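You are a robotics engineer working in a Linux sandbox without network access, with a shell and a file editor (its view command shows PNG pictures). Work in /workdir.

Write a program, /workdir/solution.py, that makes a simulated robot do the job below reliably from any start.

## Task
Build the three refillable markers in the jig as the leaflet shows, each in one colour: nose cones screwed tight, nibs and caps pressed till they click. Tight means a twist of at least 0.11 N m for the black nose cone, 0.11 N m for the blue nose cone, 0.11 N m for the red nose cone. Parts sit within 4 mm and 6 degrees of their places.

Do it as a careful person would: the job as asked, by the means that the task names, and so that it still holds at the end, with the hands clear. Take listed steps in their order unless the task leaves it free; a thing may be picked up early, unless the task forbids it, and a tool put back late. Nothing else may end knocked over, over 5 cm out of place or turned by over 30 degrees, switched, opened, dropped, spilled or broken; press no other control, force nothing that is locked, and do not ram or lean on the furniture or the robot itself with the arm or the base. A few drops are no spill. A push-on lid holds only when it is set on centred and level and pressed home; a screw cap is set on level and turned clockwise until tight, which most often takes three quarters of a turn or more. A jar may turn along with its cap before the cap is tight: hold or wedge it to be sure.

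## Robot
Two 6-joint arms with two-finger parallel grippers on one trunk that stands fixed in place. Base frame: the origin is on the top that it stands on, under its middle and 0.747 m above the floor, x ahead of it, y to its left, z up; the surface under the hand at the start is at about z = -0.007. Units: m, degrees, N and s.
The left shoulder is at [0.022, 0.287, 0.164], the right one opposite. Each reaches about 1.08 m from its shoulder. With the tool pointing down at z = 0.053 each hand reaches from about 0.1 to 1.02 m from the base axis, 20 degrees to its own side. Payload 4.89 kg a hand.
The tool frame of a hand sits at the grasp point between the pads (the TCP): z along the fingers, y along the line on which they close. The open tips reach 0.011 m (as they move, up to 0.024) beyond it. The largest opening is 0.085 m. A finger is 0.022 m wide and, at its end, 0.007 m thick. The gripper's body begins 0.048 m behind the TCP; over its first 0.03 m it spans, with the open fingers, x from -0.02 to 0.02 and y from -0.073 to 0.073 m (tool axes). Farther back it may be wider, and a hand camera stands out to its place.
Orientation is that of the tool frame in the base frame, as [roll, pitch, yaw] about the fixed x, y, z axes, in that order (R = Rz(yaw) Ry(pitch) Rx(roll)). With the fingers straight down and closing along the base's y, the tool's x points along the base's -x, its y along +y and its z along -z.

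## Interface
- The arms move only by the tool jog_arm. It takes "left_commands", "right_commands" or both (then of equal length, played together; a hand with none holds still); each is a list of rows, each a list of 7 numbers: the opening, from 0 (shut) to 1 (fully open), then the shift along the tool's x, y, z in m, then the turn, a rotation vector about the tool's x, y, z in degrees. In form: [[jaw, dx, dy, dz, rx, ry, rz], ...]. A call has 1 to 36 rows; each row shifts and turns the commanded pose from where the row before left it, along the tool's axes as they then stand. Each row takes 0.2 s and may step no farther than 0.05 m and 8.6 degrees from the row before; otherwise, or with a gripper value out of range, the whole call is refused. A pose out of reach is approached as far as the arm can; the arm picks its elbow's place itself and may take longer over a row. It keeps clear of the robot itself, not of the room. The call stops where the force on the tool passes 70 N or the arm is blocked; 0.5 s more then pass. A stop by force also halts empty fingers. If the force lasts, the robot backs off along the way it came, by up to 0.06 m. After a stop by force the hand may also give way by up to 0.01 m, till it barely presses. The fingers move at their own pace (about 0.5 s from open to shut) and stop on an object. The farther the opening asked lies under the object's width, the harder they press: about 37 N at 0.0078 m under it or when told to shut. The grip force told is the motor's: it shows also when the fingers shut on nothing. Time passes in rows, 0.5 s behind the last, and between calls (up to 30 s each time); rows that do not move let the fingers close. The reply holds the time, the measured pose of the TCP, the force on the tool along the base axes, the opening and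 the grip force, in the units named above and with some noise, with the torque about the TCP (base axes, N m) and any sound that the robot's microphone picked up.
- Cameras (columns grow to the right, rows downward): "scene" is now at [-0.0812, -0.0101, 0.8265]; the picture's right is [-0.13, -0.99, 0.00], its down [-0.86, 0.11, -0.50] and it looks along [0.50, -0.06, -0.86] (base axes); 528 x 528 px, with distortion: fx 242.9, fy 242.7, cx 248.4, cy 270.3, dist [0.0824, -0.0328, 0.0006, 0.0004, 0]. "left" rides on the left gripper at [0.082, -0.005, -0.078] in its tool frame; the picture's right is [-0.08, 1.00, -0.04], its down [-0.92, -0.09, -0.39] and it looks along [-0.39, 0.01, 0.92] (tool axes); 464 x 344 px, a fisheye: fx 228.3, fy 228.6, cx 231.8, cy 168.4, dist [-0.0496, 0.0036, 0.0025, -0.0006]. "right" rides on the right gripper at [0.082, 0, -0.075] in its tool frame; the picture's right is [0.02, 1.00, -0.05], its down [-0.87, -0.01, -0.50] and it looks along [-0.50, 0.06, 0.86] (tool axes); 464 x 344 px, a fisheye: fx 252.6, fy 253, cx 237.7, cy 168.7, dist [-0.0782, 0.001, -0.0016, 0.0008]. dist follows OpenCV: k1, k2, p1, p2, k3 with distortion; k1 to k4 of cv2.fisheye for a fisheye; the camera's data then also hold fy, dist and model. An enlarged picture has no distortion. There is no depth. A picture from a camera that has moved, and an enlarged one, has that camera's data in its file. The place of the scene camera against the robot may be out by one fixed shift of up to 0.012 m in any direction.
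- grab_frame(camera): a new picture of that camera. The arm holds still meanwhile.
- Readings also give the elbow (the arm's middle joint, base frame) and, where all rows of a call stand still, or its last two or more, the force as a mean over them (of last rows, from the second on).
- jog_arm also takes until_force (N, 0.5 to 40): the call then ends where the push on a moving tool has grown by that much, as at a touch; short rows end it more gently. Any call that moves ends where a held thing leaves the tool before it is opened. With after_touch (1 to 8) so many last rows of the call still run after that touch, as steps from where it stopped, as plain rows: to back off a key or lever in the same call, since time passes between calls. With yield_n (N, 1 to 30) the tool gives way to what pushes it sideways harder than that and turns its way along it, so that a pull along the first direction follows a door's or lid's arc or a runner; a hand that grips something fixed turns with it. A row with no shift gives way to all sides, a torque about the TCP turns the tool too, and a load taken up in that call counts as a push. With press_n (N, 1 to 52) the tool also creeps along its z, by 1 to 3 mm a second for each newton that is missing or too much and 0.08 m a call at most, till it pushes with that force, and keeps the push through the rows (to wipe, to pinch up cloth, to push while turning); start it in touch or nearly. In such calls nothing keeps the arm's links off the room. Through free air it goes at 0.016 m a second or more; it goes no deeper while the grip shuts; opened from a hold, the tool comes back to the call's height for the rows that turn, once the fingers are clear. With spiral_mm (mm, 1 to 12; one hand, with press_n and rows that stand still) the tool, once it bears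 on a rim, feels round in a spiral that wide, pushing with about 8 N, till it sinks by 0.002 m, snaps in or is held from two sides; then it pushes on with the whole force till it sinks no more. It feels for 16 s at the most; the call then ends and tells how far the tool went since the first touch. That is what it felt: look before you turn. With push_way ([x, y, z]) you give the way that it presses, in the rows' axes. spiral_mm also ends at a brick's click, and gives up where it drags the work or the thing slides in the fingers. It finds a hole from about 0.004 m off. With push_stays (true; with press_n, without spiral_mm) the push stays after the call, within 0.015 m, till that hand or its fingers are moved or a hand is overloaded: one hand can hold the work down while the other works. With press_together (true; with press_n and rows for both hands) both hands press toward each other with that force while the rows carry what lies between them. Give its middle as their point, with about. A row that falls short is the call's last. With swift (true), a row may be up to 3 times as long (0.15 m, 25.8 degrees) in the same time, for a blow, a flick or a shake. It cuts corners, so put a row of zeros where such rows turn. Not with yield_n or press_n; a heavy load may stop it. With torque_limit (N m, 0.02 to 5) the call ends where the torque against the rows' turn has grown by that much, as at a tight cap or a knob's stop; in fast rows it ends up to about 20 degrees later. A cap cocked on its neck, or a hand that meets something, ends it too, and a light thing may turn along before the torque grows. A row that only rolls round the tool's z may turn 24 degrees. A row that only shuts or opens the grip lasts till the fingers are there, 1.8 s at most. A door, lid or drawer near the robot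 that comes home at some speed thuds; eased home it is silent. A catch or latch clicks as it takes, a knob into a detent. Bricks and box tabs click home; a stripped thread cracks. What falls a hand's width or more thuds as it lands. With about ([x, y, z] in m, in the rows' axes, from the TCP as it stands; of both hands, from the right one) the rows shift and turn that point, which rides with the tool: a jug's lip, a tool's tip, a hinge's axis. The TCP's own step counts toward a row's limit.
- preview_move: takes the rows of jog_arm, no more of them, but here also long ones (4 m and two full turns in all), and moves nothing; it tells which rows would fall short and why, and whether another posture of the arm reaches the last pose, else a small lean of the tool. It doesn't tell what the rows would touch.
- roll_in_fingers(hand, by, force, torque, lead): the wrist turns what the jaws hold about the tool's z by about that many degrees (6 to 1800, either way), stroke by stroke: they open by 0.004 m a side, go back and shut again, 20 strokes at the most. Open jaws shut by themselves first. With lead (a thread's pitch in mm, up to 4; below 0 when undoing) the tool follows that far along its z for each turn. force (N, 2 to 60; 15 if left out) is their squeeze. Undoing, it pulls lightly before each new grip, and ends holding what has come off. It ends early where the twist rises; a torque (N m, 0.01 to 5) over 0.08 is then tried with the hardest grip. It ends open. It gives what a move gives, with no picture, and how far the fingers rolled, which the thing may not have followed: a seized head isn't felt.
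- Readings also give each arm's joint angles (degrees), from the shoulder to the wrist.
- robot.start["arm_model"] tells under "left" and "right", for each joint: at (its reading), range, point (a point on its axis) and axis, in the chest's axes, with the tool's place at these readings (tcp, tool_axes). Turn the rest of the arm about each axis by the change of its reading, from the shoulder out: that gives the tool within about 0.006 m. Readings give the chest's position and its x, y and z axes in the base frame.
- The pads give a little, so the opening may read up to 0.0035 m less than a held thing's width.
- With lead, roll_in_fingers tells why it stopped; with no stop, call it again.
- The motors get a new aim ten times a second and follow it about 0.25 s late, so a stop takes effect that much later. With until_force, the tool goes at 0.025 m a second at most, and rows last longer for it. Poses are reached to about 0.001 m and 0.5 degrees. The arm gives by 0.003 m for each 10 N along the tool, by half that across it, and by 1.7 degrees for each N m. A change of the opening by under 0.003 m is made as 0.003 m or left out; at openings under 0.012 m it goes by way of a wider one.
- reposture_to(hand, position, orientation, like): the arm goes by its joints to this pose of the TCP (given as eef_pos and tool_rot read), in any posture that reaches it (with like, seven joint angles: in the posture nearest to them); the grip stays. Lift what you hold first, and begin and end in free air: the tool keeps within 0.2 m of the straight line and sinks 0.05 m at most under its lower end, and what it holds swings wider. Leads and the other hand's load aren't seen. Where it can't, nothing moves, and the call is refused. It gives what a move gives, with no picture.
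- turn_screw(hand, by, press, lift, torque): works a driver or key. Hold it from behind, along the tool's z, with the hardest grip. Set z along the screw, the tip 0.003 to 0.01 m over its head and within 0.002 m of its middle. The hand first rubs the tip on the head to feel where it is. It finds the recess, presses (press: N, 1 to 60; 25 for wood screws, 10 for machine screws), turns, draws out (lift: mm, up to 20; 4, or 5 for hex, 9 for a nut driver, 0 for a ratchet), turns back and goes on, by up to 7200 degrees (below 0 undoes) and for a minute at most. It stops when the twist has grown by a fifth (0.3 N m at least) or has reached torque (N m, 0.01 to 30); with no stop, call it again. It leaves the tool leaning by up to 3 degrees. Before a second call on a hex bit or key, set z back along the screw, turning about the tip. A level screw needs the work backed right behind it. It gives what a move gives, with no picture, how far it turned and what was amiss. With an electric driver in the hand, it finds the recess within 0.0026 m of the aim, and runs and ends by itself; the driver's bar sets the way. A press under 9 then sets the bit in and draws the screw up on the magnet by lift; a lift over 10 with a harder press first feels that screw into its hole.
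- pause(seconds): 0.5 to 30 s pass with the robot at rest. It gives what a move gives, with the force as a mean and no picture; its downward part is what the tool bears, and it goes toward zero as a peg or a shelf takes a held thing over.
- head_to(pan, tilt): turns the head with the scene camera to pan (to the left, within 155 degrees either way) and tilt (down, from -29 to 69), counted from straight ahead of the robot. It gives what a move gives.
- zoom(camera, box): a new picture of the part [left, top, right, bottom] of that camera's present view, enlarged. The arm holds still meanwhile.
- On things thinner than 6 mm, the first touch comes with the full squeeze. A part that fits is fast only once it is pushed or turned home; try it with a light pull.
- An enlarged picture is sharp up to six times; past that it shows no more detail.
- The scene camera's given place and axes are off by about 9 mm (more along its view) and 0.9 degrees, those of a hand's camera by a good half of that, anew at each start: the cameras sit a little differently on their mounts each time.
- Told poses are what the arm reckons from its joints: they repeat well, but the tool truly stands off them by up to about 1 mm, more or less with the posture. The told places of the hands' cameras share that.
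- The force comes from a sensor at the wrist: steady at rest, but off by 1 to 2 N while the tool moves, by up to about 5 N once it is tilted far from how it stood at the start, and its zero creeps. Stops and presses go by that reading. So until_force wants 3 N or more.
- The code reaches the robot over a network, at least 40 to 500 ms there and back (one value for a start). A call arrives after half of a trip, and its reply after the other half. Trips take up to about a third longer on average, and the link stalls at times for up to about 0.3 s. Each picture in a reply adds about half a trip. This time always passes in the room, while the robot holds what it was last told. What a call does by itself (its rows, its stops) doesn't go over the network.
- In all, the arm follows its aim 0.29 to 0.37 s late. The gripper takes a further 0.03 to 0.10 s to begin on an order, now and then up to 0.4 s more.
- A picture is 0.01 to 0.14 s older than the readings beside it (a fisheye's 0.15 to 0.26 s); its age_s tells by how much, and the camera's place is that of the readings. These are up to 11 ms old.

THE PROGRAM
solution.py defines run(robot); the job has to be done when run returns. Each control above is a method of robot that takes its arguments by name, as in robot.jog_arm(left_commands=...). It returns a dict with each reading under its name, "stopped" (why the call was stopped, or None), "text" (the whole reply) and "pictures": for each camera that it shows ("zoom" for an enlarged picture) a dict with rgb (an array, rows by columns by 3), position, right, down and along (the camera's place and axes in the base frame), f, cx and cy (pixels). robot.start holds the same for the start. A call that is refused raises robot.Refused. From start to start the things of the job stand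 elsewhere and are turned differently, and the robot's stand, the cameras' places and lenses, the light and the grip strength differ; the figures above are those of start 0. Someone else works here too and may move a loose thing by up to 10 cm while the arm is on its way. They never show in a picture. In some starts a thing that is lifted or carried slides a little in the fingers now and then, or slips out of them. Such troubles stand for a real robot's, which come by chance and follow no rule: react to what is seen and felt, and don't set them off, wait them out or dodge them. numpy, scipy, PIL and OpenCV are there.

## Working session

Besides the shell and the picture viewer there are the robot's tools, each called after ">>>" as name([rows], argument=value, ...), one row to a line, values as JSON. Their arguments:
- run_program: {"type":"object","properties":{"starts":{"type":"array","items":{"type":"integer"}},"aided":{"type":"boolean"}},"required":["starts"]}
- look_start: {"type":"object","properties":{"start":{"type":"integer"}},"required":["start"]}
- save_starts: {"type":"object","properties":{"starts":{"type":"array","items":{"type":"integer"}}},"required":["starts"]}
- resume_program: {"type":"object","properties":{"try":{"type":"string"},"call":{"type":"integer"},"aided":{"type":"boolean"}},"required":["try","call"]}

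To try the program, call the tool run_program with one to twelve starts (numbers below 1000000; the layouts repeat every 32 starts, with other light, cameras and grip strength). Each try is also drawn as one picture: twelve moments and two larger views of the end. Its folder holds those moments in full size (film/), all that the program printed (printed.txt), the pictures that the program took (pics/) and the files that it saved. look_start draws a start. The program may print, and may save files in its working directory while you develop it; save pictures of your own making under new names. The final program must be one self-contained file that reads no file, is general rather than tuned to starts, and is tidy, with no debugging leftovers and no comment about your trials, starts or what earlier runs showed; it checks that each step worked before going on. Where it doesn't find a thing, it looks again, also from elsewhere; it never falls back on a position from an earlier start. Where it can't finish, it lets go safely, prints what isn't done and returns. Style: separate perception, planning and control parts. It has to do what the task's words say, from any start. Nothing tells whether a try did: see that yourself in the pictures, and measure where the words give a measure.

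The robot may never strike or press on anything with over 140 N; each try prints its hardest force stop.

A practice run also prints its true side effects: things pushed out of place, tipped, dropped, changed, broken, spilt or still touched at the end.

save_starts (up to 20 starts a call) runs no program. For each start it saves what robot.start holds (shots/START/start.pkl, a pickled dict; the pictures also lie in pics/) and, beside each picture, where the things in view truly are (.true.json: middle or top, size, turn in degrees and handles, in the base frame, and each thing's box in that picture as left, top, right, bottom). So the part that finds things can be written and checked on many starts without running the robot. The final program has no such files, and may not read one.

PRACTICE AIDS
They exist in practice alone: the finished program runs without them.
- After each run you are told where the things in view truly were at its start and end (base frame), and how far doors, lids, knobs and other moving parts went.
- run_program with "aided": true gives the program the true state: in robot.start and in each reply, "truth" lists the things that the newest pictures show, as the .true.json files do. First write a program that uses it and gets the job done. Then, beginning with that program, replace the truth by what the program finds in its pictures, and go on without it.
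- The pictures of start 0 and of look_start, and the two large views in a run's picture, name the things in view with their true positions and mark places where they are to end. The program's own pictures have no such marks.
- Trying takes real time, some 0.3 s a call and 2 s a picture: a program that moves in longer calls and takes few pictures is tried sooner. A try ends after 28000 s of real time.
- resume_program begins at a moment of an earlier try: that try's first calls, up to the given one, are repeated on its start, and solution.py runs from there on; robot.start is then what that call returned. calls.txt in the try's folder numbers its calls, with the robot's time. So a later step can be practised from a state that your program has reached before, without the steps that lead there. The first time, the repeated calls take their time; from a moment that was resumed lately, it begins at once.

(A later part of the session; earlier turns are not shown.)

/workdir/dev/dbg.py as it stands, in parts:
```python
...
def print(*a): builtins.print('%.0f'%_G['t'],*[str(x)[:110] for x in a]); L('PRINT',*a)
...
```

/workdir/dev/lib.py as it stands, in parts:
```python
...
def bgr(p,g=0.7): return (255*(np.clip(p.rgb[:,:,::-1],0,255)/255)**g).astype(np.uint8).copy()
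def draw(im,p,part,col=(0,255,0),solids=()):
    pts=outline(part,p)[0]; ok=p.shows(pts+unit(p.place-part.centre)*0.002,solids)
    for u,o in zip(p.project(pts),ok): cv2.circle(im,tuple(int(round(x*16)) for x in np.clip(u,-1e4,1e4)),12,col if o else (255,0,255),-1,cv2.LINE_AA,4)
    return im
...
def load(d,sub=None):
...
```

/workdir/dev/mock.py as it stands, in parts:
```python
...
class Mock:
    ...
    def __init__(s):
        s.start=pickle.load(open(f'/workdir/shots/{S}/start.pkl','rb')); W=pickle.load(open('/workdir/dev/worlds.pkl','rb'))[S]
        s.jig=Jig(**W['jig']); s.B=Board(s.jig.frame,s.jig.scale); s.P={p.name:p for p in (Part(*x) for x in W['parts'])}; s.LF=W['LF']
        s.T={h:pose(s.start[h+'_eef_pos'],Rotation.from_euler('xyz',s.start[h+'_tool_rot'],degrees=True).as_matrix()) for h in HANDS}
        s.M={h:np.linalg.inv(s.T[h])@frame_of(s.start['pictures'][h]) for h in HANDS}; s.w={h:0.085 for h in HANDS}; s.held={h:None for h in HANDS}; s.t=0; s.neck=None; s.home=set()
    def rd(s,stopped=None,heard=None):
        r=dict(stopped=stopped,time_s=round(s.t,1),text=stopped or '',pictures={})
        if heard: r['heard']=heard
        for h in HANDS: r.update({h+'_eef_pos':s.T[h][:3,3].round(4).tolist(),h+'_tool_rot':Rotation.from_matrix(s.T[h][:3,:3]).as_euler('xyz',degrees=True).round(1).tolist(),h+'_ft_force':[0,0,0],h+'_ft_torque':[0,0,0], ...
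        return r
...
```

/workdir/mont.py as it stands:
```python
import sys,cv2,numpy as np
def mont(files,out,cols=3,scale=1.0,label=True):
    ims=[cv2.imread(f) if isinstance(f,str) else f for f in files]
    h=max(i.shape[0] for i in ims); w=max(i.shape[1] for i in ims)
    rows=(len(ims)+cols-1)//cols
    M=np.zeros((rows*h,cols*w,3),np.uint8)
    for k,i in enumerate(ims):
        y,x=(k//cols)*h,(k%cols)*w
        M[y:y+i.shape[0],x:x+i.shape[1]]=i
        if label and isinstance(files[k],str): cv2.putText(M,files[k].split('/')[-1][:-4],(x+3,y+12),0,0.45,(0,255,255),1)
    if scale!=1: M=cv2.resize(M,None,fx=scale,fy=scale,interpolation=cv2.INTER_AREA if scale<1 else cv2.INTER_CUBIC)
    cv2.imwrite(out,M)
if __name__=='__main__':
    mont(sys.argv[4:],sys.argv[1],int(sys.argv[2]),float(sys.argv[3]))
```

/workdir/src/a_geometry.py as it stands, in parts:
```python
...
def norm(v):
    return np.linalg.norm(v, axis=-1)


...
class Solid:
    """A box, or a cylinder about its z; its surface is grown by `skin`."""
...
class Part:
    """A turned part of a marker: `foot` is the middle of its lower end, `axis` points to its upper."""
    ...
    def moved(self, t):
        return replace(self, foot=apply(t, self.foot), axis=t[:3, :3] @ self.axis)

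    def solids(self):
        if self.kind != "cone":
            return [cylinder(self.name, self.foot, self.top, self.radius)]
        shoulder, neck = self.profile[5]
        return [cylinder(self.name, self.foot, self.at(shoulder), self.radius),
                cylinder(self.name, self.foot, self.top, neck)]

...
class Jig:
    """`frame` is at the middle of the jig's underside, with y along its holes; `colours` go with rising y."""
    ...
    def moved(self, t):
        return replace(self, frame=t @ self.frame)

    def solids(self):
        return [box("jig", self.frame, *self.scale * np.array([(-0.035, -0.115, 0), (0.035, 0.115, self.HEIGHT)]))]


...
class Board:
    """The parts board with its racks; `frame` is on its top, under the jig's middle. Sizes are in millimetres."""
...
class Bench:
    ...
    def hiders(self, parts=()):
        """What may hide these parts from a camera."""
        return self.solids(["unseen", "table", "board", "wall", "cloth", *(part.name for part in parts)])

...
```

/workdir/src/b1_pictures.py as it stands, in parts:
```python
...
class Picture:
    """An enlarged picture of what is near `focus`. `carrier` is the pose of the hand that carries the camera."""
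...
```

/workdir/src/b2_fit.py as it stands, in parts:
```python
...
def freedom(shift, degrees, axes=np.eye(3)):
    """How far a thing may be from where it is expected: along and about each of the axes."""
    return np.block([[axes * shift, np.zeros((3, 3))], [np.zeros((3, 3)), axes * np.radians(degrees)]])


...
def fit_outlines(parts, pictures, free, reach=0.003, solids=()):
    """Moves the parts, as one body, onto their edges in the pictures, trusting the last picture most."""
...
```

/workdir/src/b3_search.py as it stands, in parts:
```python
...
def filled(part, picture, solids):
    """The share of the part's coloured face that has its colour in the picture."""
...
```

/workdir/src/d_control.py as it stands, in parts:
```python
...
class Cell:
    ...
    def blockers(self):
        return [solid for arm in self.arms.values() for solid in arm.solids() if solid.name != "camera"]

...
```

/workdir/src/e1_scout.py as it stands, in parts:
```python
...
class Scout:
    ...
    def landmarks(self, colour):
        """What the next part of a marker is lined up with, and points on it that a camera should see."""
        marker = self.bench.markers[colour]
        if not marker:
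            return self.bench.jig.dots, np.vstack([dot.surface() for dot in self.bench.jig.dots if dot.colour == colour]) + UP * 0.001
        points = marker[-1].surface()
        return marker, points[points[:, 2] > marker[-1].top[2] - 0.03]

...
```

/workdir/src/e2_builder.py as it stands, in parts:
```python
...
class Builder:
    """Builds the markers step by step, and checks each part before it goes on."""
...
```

>>> run_program(starts=[0,2,5,27], aided=true)

```text
start 0: the program ran to its end; ended at 2274 s after 883 calls; force stops 0; side effects: none; picture: runs/030_start0/film.png
truly, at the start (base frame, m): black barrel middle [0.204, 0.18, 0.021], turned 101.0 degrees; black ink cartridge middle [0.361, 0.148, 0.057], turned -127.0 degrees; blue barrel middle [0.192, 0.24, 0.021], turned 101.0 degrees; blue ink cartridge middle [0.349, 0.209, 0.057], turned 94.0 degrees; red barrel middle [0.216, 0.119, 0.021], turned 101.0 degrees; red ink cartridge middle [0.337, 0.269, 0.057], turned -143.0 degrees; black nose cone middle [0.238, -0.262, 0.016], turned -108.0 degrees; black felt nib middle [0.431, 0.001, 0.006], turned 74.0 degrees; black broad cap middle [0.467, -0.322, 0.015], turned 8.0 degrees; blue nose cone middle [0.317, -0.244, 0.016], turned 50.0 degrees; blue felt nib middle [0.368, -0.418, -0.002], turned 21.0 degrees; blue broad cap middle [0.33, -0.308, 0.015], turned -4.0 degrees; red nose cone middle [0.414, -0.236, 0.016], turned -148.0 degrees; red felt nib middle [0.568, -0.339, -0.002], turned -17.0 degrees; red broad cap middle [0.508, -0.166, 0.015], turned 46.0 degrees; refillable marker leaflet middle [0.552, 0.256, 0.126], turned -80.0 degrees
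truly, at the end (base frame, m): black barrel middle [0.341, 0.037, 0.057], turned -87.0 degrees; black ink cartridge middle [0.361, 0.148, 0.057], turned -127.0 degrees; blue barrel middle [0.356, -0.037, 0.057], turned 154.0 degrees; blue ink cartridge middle [0.357, -0.038, 0.065], turned 36.0 degrees; red barrel middle [0.37, -0.113, 0.057], turned -10.0 degrees; red ink cartridge middle [0.337, 0.27, 0.057], turned -143.0 degrees; black nose cone middle [0.242, -0.263, 0.015], turned -18.0 degrees; black felt nib middle [0.431, 0.001, 0.006], turned 167.0 degrees; black broad cap middle [0.468, -0.32, 0.015], turned 82.0 degrees; blue nose cone middle [0.356, -0.037, 0.114], turned -150.0 degrees; blue felt nib middle [0.356, -0.037, 0.136], turned 15.0 degrees; blue broad cap middle [0.356, -0.037, 0.141], turned 169.0 degrees; red nose cone middle [0.414, -0.234, 0.016], turned 123.0 degrees; red felt nib middle [0.568, -0.339, -0.002], turned -17.0 degrees; red broad cap middle [0.506, -0.163, 0.015], turned 128.0 degrees
178 red barrel: it is not on its marker
348 black barrel: it did not go in
548 red barrel: the red barrel is nowhere to be seen
564 black barrel: the black barrel is no longer where it was
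762 red barrel: the red barrel is nowhere to be seen
778 black barrel: the black barrel is no longer where it was
977 red barrel: the red barrel is nowhere to be seen
994 black barrel: the black barrel is no longer where it was
1192 red barrel: the red barrel is nowhere to be seen
1208 black barrel: the black barrel is no longer where it was
1407 red barrel: the red barrel is nowhere to be seen
1423 black barrel: the black barrel is no longer where it was
1622 red barrel: the red barrel is nowhere to be seen
1695 black barrel: it is not on its marker
2178 blue cap: the blue cap is no longer where it was
2274 Not done: black barrel, red barrel, black cartridge, red cartridge, black cone, red cone, black nib, red nib,

start 2: the program ran to its end; ended at 2789 s after 1128 calls; force stops 0; side effects: none; picture: runs/030_start2/film.png
truly, at the start (base frame, m): black barrel middle [0.273, 0.23, 0.025], turned 93.0 degrees; black ink cartridge middle [0.42, 0.302, 0.062], turned 171.0 degrees; blue barrel middle [0.269, 0.293, 0.025], turned 93.0 degrees; blue ink cartridge middle [0.424, 0.239, 0.062], turned -75.0 degrees; red barrel middle [0.265, 0.357, 0.025], turned 93.0 degrees; red ink cartridge middle [0.416, 0.366, 0.062], turned 58.0 degrees; black nose cone middle [0.236, -0.164, 0.02], turned 100.0 degrees; black felt nib middle [0.373, -0.285, 0.01], turned 54.0 degrees; black broad cap middle [0.502, 0.097, 0.019], turned 33.0 degrees; blue nose cone middle [0.552, -0.062, 0.01], turned -39.0 degrees; blue felt nib middle [0.459, -0.028, 0.01], turned -23.0 degrees; blue broad cap middle [0.414, -0.095, 0.019], turned 19.0 degrees; red nose cone middle [0.47, 0.031, 0.02], turned -148.0 degrees; red felt nib middle [0.327, 0.011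, 0.01], turned -47.0 degrees; red broad cap middle [0.232, -0.299, 0.019], turned 109.0 degrees; refillable marker leaflet middle [0.635, 0.252, 0.129], turned -86.0 degrees
truly, at the end (base frame, m): black barrel middle [0.388, 0.13, 0.062], turned -1.0 degrees; black ink cartridge middle [0.388, 0.13, 0.071], turned 119.0 degrees; blue barrel middle [0.392, 0.052, 0.062], turned 123.0 degrees; blue ink cartridge middle [0.424, 0.239, 0.062], turned -75.0 degrees; red barrel middle [0.397, -0.026, 0.062], turned -20.0 degrees; red ink cartridge middle [0.397, -0.026, 0.071], turned -12.0 degrees; black nose cone middle [0.388, 0.13, 0.12], turned 119.0 degrees; black broad cap middle [0.388, 0.13, 0.147], turned -150.0 degrees; blue nose cone middle [0.552, -0.062, 0.01], turned -39.0 degrees; blue felt nib middle [0.46, -0.028, 0.01], turned -23.0 degrees; blue broad cap middle [0.414, -0.096, 0.019], turned 19.0 degrees; red nose cone middle [0.397, -0.026, 0.12], turned -103.0 degrees; red felt nib middle [0.397, -0.026, 0.143], turned -15.0 degrees; red broad cap middle [0.397, -0.026, 0.147], turned -76.0 degrees
343 blue barrel: it is not on its marker
619 blue barrel: the blue barrel is nowhere to be seen
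806 blue barrel: the blue barrel is nowhere to be seen
994 blue barrel: the blue barrel is nowhere to be seen
1180 blue barrel: the blue barrel is nowhere to be seen
1366 blue barrel: the blue barrel is nowhere to be seen
1552 blue barrel: the blue barrel is nowhere to be seen
2455 black nib: the black nib is no longer where it was
2789 Not done: blue barrel, blue cartridge, blue cone, blue nib, blue cap

start 5: the program ran to its end; ended at 1239 s after 579 calls; force stops 0; side effects: none; picture: runs/030_start5/film.png
truly, at the start (base frame, m): black barrel middle [0.252, 0.224, 0.019], turned 90.0 degrees; black ink cartridge middle [0.401, 0.223, 0.055], turned 76.0 degrees; blue barrel middle [0.252, 0.286, 0.019], turned -90.0 degrees; blue ink cartridge middle [0.401, 0.285, 0.055], turned 113.0 degrees; red barrel middle [0.251, 0.161, 0.019], turned -90.0 degrees; red ink cartridge middle [0.4, 0.16, 0.055], turned -121.0 degrees; black nose cone middle [0.22, -0.376, 0.013], turned 155.0 degrees; black felt nib middle [0.22, 0.105, 0.004], turned -111.0 degrees; black broad cap middle [0.438, -0.09, 0.013], turned 153.0 degrees; blue nose cone middle [0.281, -0.07, 0.013], turned -34.0 degrees; blue felt nib middle [0.437, -0.324, 0.004], turned -176.0 degrees; blue broad cap middle [0.269, -0.314, 0.013], turned -178.0 degrees; red nose cone middle [0.19, -0.215, 0.013], turned -175.0 degrees; red felt nib middle [0.408, -0.151, 0.004], turned 82.0 degrees; red broad cap middle [0.586, -0.253, 0.004], turned -3.0 degrees; refillable marker leaflet middle [0.608, 0.187, 0.123], turned -88.0 degrees
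truly, at the end (base frame, m): black barrel middle [0.252, 0.224, 0.019], turned 90.0 degrees; black ink cartridge middle [0.401, 0.223, 0.055], turned 76.0 degrees; blue barrel middle [0.357, -0.022, 0.055], turned 120.0 degrees; blue ink cartridge middle [0.358, -0.023, 0.063], turned 54.0 degrees; red barrel middle [0.357, -0.099, 0.055], turned 105.0 degrees; red ink cartridge middle [0.358, -0.099, 0.063], turned -159.0 degrees; black nose cone middle [0.218, -0.379, 0.013], turned -116.0 degrees; black felt nib middle [0.221, 0.105, 0.004], turned -44.0 degrees; black broad cap middle [0.439, -0.088, 0.013], turned 65.0 degrees; blue nose cone middle [0.357, -0.022, 0.113], turned 87.0 degrees; blue broad cap middle [0.357, -0.022, 0.139], turned 89.0 degrees; red nose cone middle [0.357, -0.099, 0.113], turned 165.0 degrees; red felt nib middle [0.357, -0.099, 0.135], turned 81.0 degrees; red broad cap middle [0.357, -0.099, 0.139], turned 38.0 degrees
218 black barrel: the black barrel is no longer where it was
253 black barrel: the black barrel is no longer where it was
289 black barrel: the black barrel is no longer where it was
325 black barrel: the black barrel is no longer where it was
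360 black barrel: the black barrel is no longer where it was
396 black barrel: the black barrel is no longer where it was
431 black barrel: the black barrel is no longer where it was
1239 Not done: black barrel, black cartridge, black cone, black nib, black cap

start 27: the program ran to its end; ended at 1821 s after 760 calls; force stops 0; side effects: none; picture: runs/030_start27/film.png
truly, at the start (base frame, m): black barrel middle [0.222, 0.199, 0.019], turned -90.0 degrees; black ink cartridge middle [0.373, 0.323, 0.055], turned -161.0 degrees; blue barrel middle [0.223, 0.324, 0.019], turned 90.0 degrees; blue ink cartridge middle [0.372, 0.26, 0.055], turned 138.0 degrees; red barrel middle [0.223, 0.262, 0.019], turned -90.0 degrees; red ink cartridge middle [0.372, 0.198, 0.055], turned -138.0 degrees; black nose cone middle [0.245, -0.024, 0.014], turned -80.0 degrees; black felt nib middle [0.356, 0.161, 0.004], turned -37.0 degrees; black broad cap middle [0.264, -0.446, 0.005], turned -75.0 degrees; blue nose cone middle [0.24, 0.038, 0.014], turned 51.0 degrees; blue felt nib middle [0.134, -0.169, -0.005], turned 142.0 degrees; blue broad cap middle [0.255, -0.118, 0.013], turned 73.0 degrees; red nose cone middle [0.383, -0.243, 0.014], turned -127.0 degrees; red felt nib middle [0.249, -0.299, 0.004], turned -42.0 degrees; red broad cap middle [0.451, -0.057, 0.013], turned 55.0 degrees; refillable marker leaflet middle [0.573, 0.225, 0.123], turned -90.0 degrees
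truly, at the end (base frame, m): black barrel middle [0.328, 0.092, 0.055], turned -121.0 degrees; black ink cartridge middle [0.329, 0.092, 0.064], turned 140.0 degrees; blue barrel middle [0.329, 0.015, 0.055], turned 112.0 degrees; blue ink cartridge middle [0.329, 0.015, 0.064], turned 90.0 degrees; red barrel middle [0.328, -0.062, 0.055], turned 121.0 degrees; red ink cartridge middle [0.328, -0.063, 0.064], turned 172.0 degrees; black nose cone middle [0.328, 0.092, 0.113], turned -147.0 degrees; black felt nib middle [0.328, 0.092, 0.136], turned 64.0 degrees; black broad cap middle [0.264, -0.446, 0.005], turned -75.0 degrees; blue nose cone middle [0.329, 0.015, 0.113], turned -12.0 degrees; blue felt nib middle [0.329, 0.015, 0.136], turned 66.0 degrees; blue broad cap middle [0.329, 0.015, 0.14], turned -35.0 degrees; red nose cone middle [0.328, -0.062, 0.113], turned 115.0 degrees; red felt nib middle [0.328, -0.062, 0.136], turned 4.0 degrees; red broad cap middle [0.328, -0.062, 0.14], turned -45.0 degrees
1665 black cap: no free way for the left arm
1691 black cap: no free way for the left arm
1716 black cap: no free way for the left arm
1742 black cap: no free way for the left arm
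1767 black cap: no free way for the left arm
1794 black cap: no free way for the left arm
1821 black cap: no free way for the left arm
1821 Not done: black cap
```

```bash
cd /workdir; ls runs/030_start5; grep -v ' jog \| pic ' runs/030_start5/log.txt | cut -c1-230 | head -90; tail -1 runs/030_*/log.txt
```

```text
calls.txt
film
film.png
log.txt
pics
pics.pkl
printed.txt
solution.py
start.pkl
  10.7 #4  > survey
  11.8 #9   > calibrate_hand right 0.02
  31.1 #19      find_leaflet [ 0.6089  0.1865 -0.0096]
  31.1 #19   > look_over [ 0.3717 -0.1472 -0.001 ] [right]
  35.5 #22   < look_over [pic9 pic10] cpu0.1
  35.5 #22   > look_over [ 0.3703 -0.3781 -0.001 ] [right]
  38.4 #25   < look_over [pic11 pic12] cpu0.1
  38.4 #25   > calibrate_hand left 0.001
  65.0 #36      find_leaflet [ 0.6079  0.1863 -0.0096]
  65.0 #36   > look_over [ 0.3719  0.0644 -0.001 ] [left]
  69.1 #39   < look_over [pic18 pic19] cpu0.1
  69.1 #39   > look_over [ 0.3731  0.2569 -0.001 ] [left]
  71.9 #42   < look_over [pic20 pic21] cpu0.1
  71.9 #42      best_set black cartridge 1.08 [0.401 0.223 0.055] black barrel 0.96 [0.251 0.224 0.018]
  71.9 #42      best_set blue cartridge 1.17 [0.401 0.285 0.055] blue barrel 1.01 [0.249 0.286 0.018]
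  71.9 #42      best_set red cartridge 1.16 [0.401 0.16  0.055] red barrel 1.10 [0.251 0.161 0.018]
  71.9 #42      best_set black nib 0.96 [0.22  0.105 0.004] black cone 0.86 [ 0.217 -0.374  0.005] black cap 0.78 [ 0.438 -0.091  0.013]
  71.9 #42      best_set blue nib 0.98 [ 0.438 -0.325  0.004] blue cone 0.82 [ 0.281 -0.07   0.013] blue cap 0.81 [ 0.269 -0.315  0.012]
  71.9 #42      best_set red nib 0.97 [ 0.409 -0.151  0.004] red cap 0.94 [ 0.587 -0.254  0.004] red cone 0.80 [ 0.191 -0.216  0.013]
  71.9 #42  > add barrel red
  71.9 #42   > inspect <red barrel [0.2515 0.1613 0.0183] ax[ 1.   -0.01  0.  ] err[ 0.5  0.3 -0.7] tilt90>
  94.7 #44       locate [0.6321 <red barrel [0.2512 0.1611 0.0184] ax[ 1. -0.  0.] err[ 0.2  0.1 -0.6] tilt90>]
  99.5 #46       locate [0.6292 <red barrel [0.2515 0.1611 0.0184] ax[ 1. -0.  0.] err[ 0.5  0.1 -0.6] tilt90>]
  99.5 #46   < inspect [<red barrel [0.2515 0.1611 0.0184] ax[ 1. -0.  0.] err[ 0.5  0.1 -0.6] tilt90> [pic22 pic23]] cpu1.6
  99.5 #46   > reach left <G c1.7 m6.0 w25 > <red barrel [0.2515 0.1611 0.0184] ax[ 1. -0.  0.] err[ 0.5  0.1 -0.6] tilt90> [pic22 pic23]
 103.7 #47    > confirm left <red barrel [0.2515 0.1611 0.0184] ax[ 1. -0.  0.] err[ 0.5  0.1 -0.6] tilt90> [pic22 pic23]
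 103.7 #48        fit_outlines 0.67 n356 [-0.2  0.  -0.3] <red barrel [0.2512 0.1613 0.0184] ax[ 1.   -0.01 -0.  ] err[ 0.2  0.3 -0.6] tilt90>
 103.7 #48        assess [0.7819 <red barrel [0.2512 0.1613 0.0184] ax[ 1.   -0.01 -0.  ] err[ 0.2  0.3 -0.6] tilt90>]
 103.7 #48    < confirm [-0.0011  0.0014  0.0014] cpu0.1
 113.4 #55   < reach <G c1.7 m6.0 w25 > cpu0.2
 113.4 #55   > lift left <G c1.7 m6.0 w25 > <red barrel [0.2512 0.1613 0.0184] ax[ 1.   -0.01 -0.  ] err[ 0.2  0.3 -0.6] tilt90>
 116.0 #57   > insert left
 122.8 #58    > see_target left red
 122.8 #59        fit_outlines 0.00 n6 [0. 0. 0.] <black dot [0.3295 0.055  0.0394] ax[0. 0. 1.] >
 122.8 #59    > see_held left
 122.8 #60        fit_held [0.4428 <red barrel [ 0.3552 -0.0992  0.1028] ax[-0.  0.  1.] err[-0.8 -0.2 -0.2] tilt0>] was err[-0.6 -0.   0. ] tilt0
 122.8 #60    < see_held 0.0004653 cpu0.1
 132.8 #64    > let_go left 0.03521
 136.1 #66    < let_go <red barrel [ 0.3562 -0.0996  0.0548] ax[-0.  0.  1.] err[  0.2  -0.6 -48.2] tilt0> cpu0.0
 136.1 #66   > see_marker red
 141.7 #70       fit_outlines 0.27 n139 [0.8 0.5 0.1] <red barrel [ 0.3567 -0.0993  0.0549] ax[0. 0. 1.] err[-0.3 -0.3 -0.1] tilt0>
 141.7 #70       assess [0.09542 <red barrel [ 0.3568 -0.0992  0.055 ] ax[0.   0.01 1.  ] err[-0.2 -0.2  0. ] tilt0>]
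 141.7 #70   < see_marker True cpu0.4
 141.7 #70  > add barrel blue
 141.7 #70   > inspect <blue barrel [0.2493 0.2861 0.0182] ax[ 1. -0. -0.] err[-2.7  0.1 -0.8] tilt90>
 145.7 #72       locate [0.6972 <blue barrel [0.2522 0.286  0.0181] ax[ 1.   -0.01 -0.  ] err[ 0.2  0.  -0.9] tilt90>]
 150.3 #74       locate [0.7394 <blue barrel [0.2513 0.2862 0.0186] ax[ 1.   -0.01 -0.01] err[-0.7  0.2 -0.4] tilt90>]
 150.3 #74   < inspect [<blue barrel [0.2513 0.2862 0.0186] ax[ 1.   -0.01 -0.01] err[-0.7  0.2 -0.4] tilt90> [pic29 pic30]] cpu1.5
 150.3 #74   > reach left <G c1.7 m6.0 w25 > <blue barrel [0.2513 0.2862 0.0186] ax[ 1.   -0.01 -0.01] err[-0.7  0.2 -0.4] tilt90> [pic29 pic30]
 157.3 #75    > confirm left <blue barrel [0.2513 0.2862 0.0186] ax[ 1.   -0.01 -0.01] err[-0.7  0.2 -0.4] tilt90> [pic29 pic30]
 157.3 #76        fit_outlines 0.75 n326 [0.7 0.1 0. ] <blue barrel [0.2519 0.2863 0.0185] ax[ 1.   -0.01 -0.01] err[-0.1  0.3 -0.5] tilt90>
 157.3 #76        assess [0.7639 <blue barrel [0.252  0.2863 0.0185] ax[ 1.   -0.01 -0.01] err[-0.   0.3 -0.5] tilt90>]
 157.3 #76    < confirm [ 0.0008  0.     -0.0002] cpu0.1
 161.6 #78   < reach <G c1.7 m6.0 w25 > cpu0.2
 161.6 #78   > lift left <G c1.7 m6.0 w25 > <blue barrel [0.2519 0.2863 0.0185] ax[ 1.   -0.01 -0.01] err[-0.1  0.3 -0.5] tilt90>
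 164.3 #80   > insert left
 171.3 #81    > see_target left blue
 171.3 #82        fit_outlines 0.00 n8 [0. 0. 0.] <black dot [0.3295 0.055  0.0394] ax[0. 0. 1.] >
 171.3 #82    > see_held left
 171.3 #83        fit_held [0.5251 <blue barrel [ 0.357  -0.0229  0.1027] ax[0. 0. 1.] err[ 0.  -0.9  0.7] tilt1>] was err[ 0.  -0.8  0.5] tilt1
 171.3 #83    < see_held 0.0001532 cpu0.1
 183.4 #89    > let_go left 0.03521
 186.7 #91    < let_go <blue barrel [ 0.3574 -0.0222  0.0555] ax[0. 0. 1.] err[  0.4  -0.2 -46.5] tilt1> cpu0.0
 186.7 #91   > see_marker blue
 192.2 #95       fit_outlines 0.31 n140 [-0.2 -0.  -0.7] <blue barrel [ 0.3573 -0.0223  0.0547] ax[0. 0. 1.] err[ 0.3 -0.3 -0.3] tilt0>
 192.2 #95       assess [0.1104 <blue barrel [ 0.3572 -0.0221  0.0545] ax[-0. -0.  1.] err[ 0.2 -0.1 -0.5] tilt0>]
 192.2 #95   < see_marker True cpu0.4
 192.2 #95  > add barrel black
 192.2 #95   > inspect <black barrel [0.251  0.2235 0.0182] ax[-1.    0.01 -0.  ] err[-1.  -0.5 -0.8] tilt90>
 195.5 #97       locate [0.6155 <black barrel [0.2511 0.2236 0.0183] ax[-1.    0.01  0.01] err[-0.9 -0.4 -0.7] tilt90>]
 199.9 #99       locate [0.6471 <black barrel [0.2515 0.2231 0.0184] ax[-1.    0.01  0.  ] err[-0.5 -0.9 -0.6] tilt90>]
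 199.9 #99   < inspect [<black barrel [0.2515 0.2231 0.0184] ax[-1.    0.01  0.  ] err[-0.5 -0.9 -0.6] tilt90> [pic36 pic37]] cpu1.8
 199.9 #99   > reach right <G c1.0 m6.0 w25 > <black barrel [0.2515 0.2231 0.0184] ax[-1.    0.01  0.  ] err[-0.5 -0.9 -0.6] tilt90> [pic36 pic37]
 217.8 #102    > confirm right <black barrel [0.2515 0.2231 0.0184] ax[-1.    0.01  0.  ] err[-0.5 -0.9 -0.6] tilt90> [pic36 pic37]
 217.8 #103        fit_outlines 0.62 n292 [0.9 0.8 0.8] <black barrel [0.2523 0.2241 0.0192] ax[-1.    0.01  0.  ] err[0.3 0.1 0.2] tilt90>
 217.8 #103        assess [0.1953 <black barrel [0.2524 0.2241 0.0192] ax[-1.    0.01  0.  ] err[0.4 0.1 0.2] tilt90>]
 217.8 #103    ! confirm Trouble('the black barrel is no longer where it was')
 217.8 #103   ! reach Trouble('the black barrel is no longer where it was')
 217.8 #103  ! add Trouble('the black barrel is no longer where it was')
 217.8 #103  PRINT black barrel: the black barrel is no longer where it was
 217.8 #103  > add barrel black
 217.8 #103   > inspect <black barrel [0.2515 0.2231 0.0184] ax[-1.    0.01  0.  ] err[-0.5 -0.9 -0.6] tilt90>
 230.7 #106       locate [0.7194 <black barrel [0.2517 0.2235 0.018 ] ax[-1.    0.01  0.01] err[-0.3 -0.5 -1. ] tilt90>]
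 236.0 #108       locate [0.6743 <black barrel [0.2511 0.2235 0.018 ] ax[-1.    0.01  0.01] err[-0.9 -0.5 -1. ] tilt90>]
 236.0 #108   < inspect [<black barrel [0.2511 0.2235 0.018 ] ax[-1.    0.01  0.01] err[-0.9 -0.5 -1. ] tilt90> [pic39 pic40]] cpu2.3
 236.0 #108   > reach right <G c1.0 m6.0 w25 > <black barrel [0.2511 0.2235 0.018 ] ax[-1.    0.01  0.01] err[-0.9 -0.5 -1. ] tilt90> [pic39 pic40]
 253.4 #111    > confirm right <black barrel [0.2511 0.2235 0.018 ] ax[-1.    0.01  0.01] err[-0.9 -0.5 -1. ] tilt90> [pic39 pic40]
 253.4 #112        fit_outlines 0.63 n305 [1.  0.5 1.3] <black barrel [0.2522 0.2238 0.0187] ax[-1.    0.01  0.02] err[ 0.2 -0.2 -0.3] tilt90>
 253.4 #112        assess [0.1803 <black barrel [0.2522 0.2239 0.0188] ax[-1.    0.01  0.02] err[ 0.2 -0.1 -0.2] tilt90>]
 253.4 #112    ! confirm Trouble('the black barrel is no longer where it was')tail: option used in invalid context -- 1
```

View /workdir/runs/030_start27/film.png

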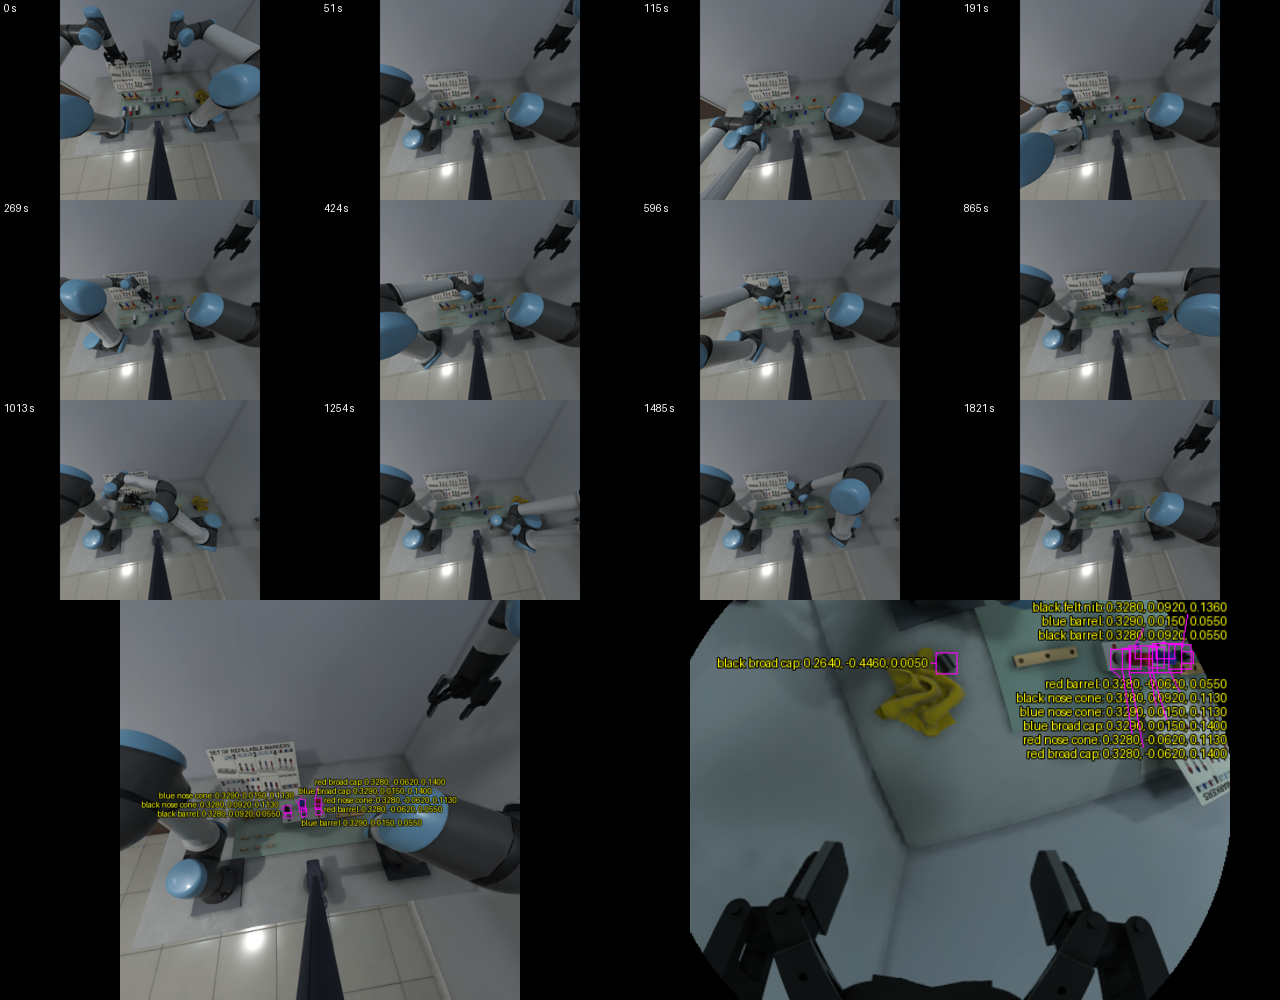

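```bash
cd /workdir && export OMP_NUM_THREADS=1 && for d in runs/030_*; do tail -n1 $d/log.txt; done; du -sh runs/030_start0; df -h . | tail -1; cat > dev/rep.py <<'E'
exec(open('/workdir/dev/lib.py').read())
def recs(d):
    f=open(d+'/pics.pkl','rb'); R=[]
    while 1:
        try: r=pickle.load(f)
        except Exception: break
        r['dir']=d; R.append(r)
    return R
_ST={}
class _Rob:
    Refused=KeyError
    def __init__(s,d): s.start=_ST.get(d) or _ST.setdefault(d,pickle.load(open(d+'/start.pkl','rb')))
def restore(r):
    b=Builder(_Rob(r['dir'])); s=r['state']; n=b.bench; P=lambda x:x and Part(*x)
    for h,(tool,w,held,fix,mount,op) in s['arms'].items():
        a=b.cell.arms[h]; a.readings.update({h+'_eef_pos':tool[:3,3],h+'_tool_rot':Rotation.from_matrix(tool[:3,:3]).as_euler('xyz',degrees=True),h+'_gripper_width':w,h+'_finger_force':37*bool(held)}); a.held=P(held); a.camera.fix=fix; a.opening=op
    n.jig=s['jig'] and Jig(**s['jig']); n.board=s['board'] and Board(**s['board']); n.leaflet=[Solid(**x) for x in s['leaflet']]; n.cloths=[Solid(**x) for x in s['cloths']]
    n.loose={p.name:p for p in map(P,s['loose'])}; n.markers={c:[P(x) for x in m] for c,m in s['markers'].items()}; n.unseen=[]
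    return b
def picture(r,b=None):
    b=b or restore(r); raw=cv2.imdecode(r['rgb'],1)
    return Picture(cv2.GaussianBlur(raw.astype(np.float32),(0,0),0.7),r['frame'],r['f'],r['middle'],r['point'],r['carrier'],b.cell.blockers())
def sheet(ims,out,cols=6,size=260):
    T=[]
    for im,t in ims:
        im=cv2.resize(im,(size,size),interpolation=cv2.INTER_AREA)
        for i,l in enumerate(t.split('\n')): cv2.putText(im,l,(2,12+13*i),0,0.42,(0,0,0),3); cv2.putText(im,l,(2,12+13*i),0,0.42,(0,255,255),1)
        T.append(im)
    while len(T)%cols: T.append(T[0]*0)
    cv2.imwrite(out,np.vstack([np.hstack(T[i:i+cols]) for i in range(0,len(T),cols)]))
def lab(r): return r['dir'].split('start')[1]+':%d'%r['n']
def allrecs(pat): return [r for d in sorted(glob.glob('/workdir/runs/'+pat+'_*')) for r in recs(d)]
E
cat > /tmp/t7.py <<'E'
exec(open('/workdir/dev/rep.py').read())
R=allrecs('030'); ims=[]
for r in R:
    if r['tag']=='see_marker' and r['dir'].endswith('start27'):
        b=restore(r); p=picture(r,b); k,c=r['state']['job']; im=bgr(p)
        ims.append((im,lab(r)+' '+k+' '+c))
sheet(ims,'v/a.png',7,230)
E
python3 /tmp/t7.py; for d in runs/030_*; do echo $d; grep -A5 '> see_marker' $d/log.txt >/dev/null; grep -B2 '< see_marker' $d/log.txt | grep -v '^--' | sed -E 's/ +/ /g; s/\[[ 0-9.-]*\] ax/ax/' | awk '/fit_out/{a=$4" "$5} /assess/{print a,$4,$5,$6}' | tr '\n' ';'; echo; done
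```

```text
2274.0 #883  END real 1940 cpu 149
2788.6 #1128  END real 2627 cpu 158
1820.8 #760  END real 1884 cpu 146
1238.9 #579  END real 1196 cpu 89
198M	runs/030_start0
/dev/vda        252G  2.8G   79G   4% /
runs/030_start0
0.15 n139 [0.05876 <red barrel;0.28 n140 [0.1065 <blue barrel;0.12 n136 [0.04095 <black barrel;0.21 n135 [0.4445 <blue cartridge;0.68 n214 [0.9414 <blue cone;0.72 n233 [0.5932 <blue nib;0.63 n222 [0.6457 <blue cap;
runs/030_start2
0.22 n142 [0.08395 <red barrel;0.15 n140 [0.05483 <blue barrel;0.49 n140 [0.1832 <black barrel;0.25 n130 [0.4987 <red cartridge;0.24 n128 [0.4847 <black cartridge;0.63 n210 [0.8774 <red cone;0.58 n210 [0.794 <black cone;0.73 n230 [0.621 <red nib;0.71 n226 [0.668 <black nib;0.74 n203 [0.737 <red cap;0.70 n205 [0.6949 <black cap;
runs/030_start27
0.34 n138 [0.1264 <red barrel;0.25 n140 [0.08868 <blue barrel;0.28 n138 [0.1031 <black barrel;0.25 n130 [0.439 <red cartridge;0.29 n132 [0.4437 <blue cartridge;0.27 n132 [0.4655 <black cartridge;0.65 n211 [0.918 <red cone;0.65 n212 [0.9279 <blue cone;0.65 n210 [0.9084 <black cone;0.74 n226 [0.6375 <red nib;0.74 n228 [0.6199 <blue nib;0.76 n220 [0.6357 <black nib;0.69 n217 [0.7112 <red cap;0.68 n216 [0.6997 <blue cap;
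runs/030_start5
0.27 n139 [0.09542 <red barrel;0.31 n140 [0.1104 <blue barrel;0.35 n131 [0.4262 <red cartridge;0.34 n130 [0.429 <blue cartridge;0.66 n210 [0.8933 <red cone;0.64 n208 [0.8544 <blue cone;0.74 n230 [0.5502 <red nib;0.70 n229 [0.5914 <blue nib;0.73 n214 [0.7223 <red cap;0.68 n216 [0.69 <blue cap;
```

View /workdir/v/a.png

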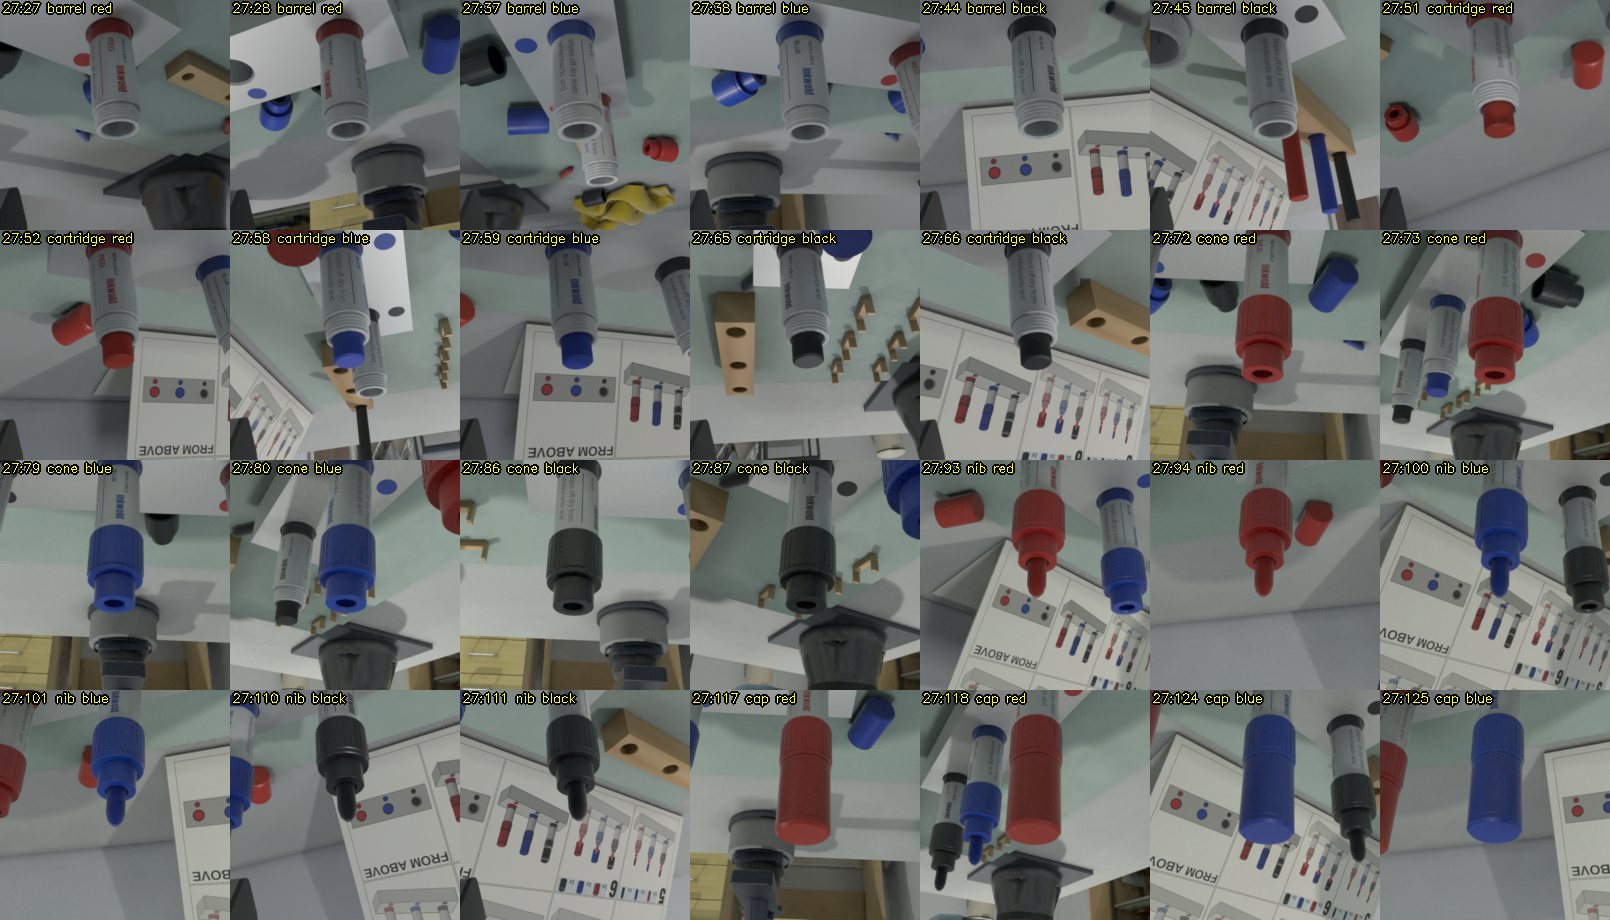

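```bash
cd /workdir && export OMP_NUM_THREADS=1 && cat > /tmp/t7.py <<'E'
exec(open('/workdir/dev/rep.py').read())
R=allrecs('030'); ims=[]; ims2=[]
for r in R:
    if r['tag']=='confirm':
        b=restore(r); p=picture(r,b); k,c=r['state']['job']; im=bgr(p); part=min(b.bench.loose.values(),key=lambda q:norm(q.centre-r['point'])); H=b.bench.hiders([part])
        f=fit_outlines([part],[p],freedom((0.0015, 0.0015, 0.0005), (0.5, 0.5, 2)),0.002,H); part=part.moved(f.motion); fl=filled(part,p,H)
        if f.match*min(1,.3+fl)<0.5: ims.append((draw(im,p,part,solids=H),lab(r)+' '+k+' '+c+'\n%.2f n%d f%.2f'%(f.match,f.count,fl)))
    if r['tag'] in('see_held','see_target') and r['dir'].endswith('start27'):
        b=restore(r); p=picture(r,b); k,c=r['state']['job']; im=bgr(p); a=b.cell.arms[r['cam']]; h=a.held.moved(a.tool)
        draw(im,p,h)
        if r['tag']=='see_target':
            parts=b.scout.landmarks(c)[0]
            for q in parts: draw(im,p,q,(0,255,255),h.solids()+b.bench.hiders(parts))
        ims2.append((im,lab(r)+' '+r['tag'][4:]+' '+k))
sheet(ims[:21],'v/a.png',7,230); sheet(ims2,'v/b.png',7,230); print(len(ims))
E
python3 /tmp/t7.py
```

```text
16
```

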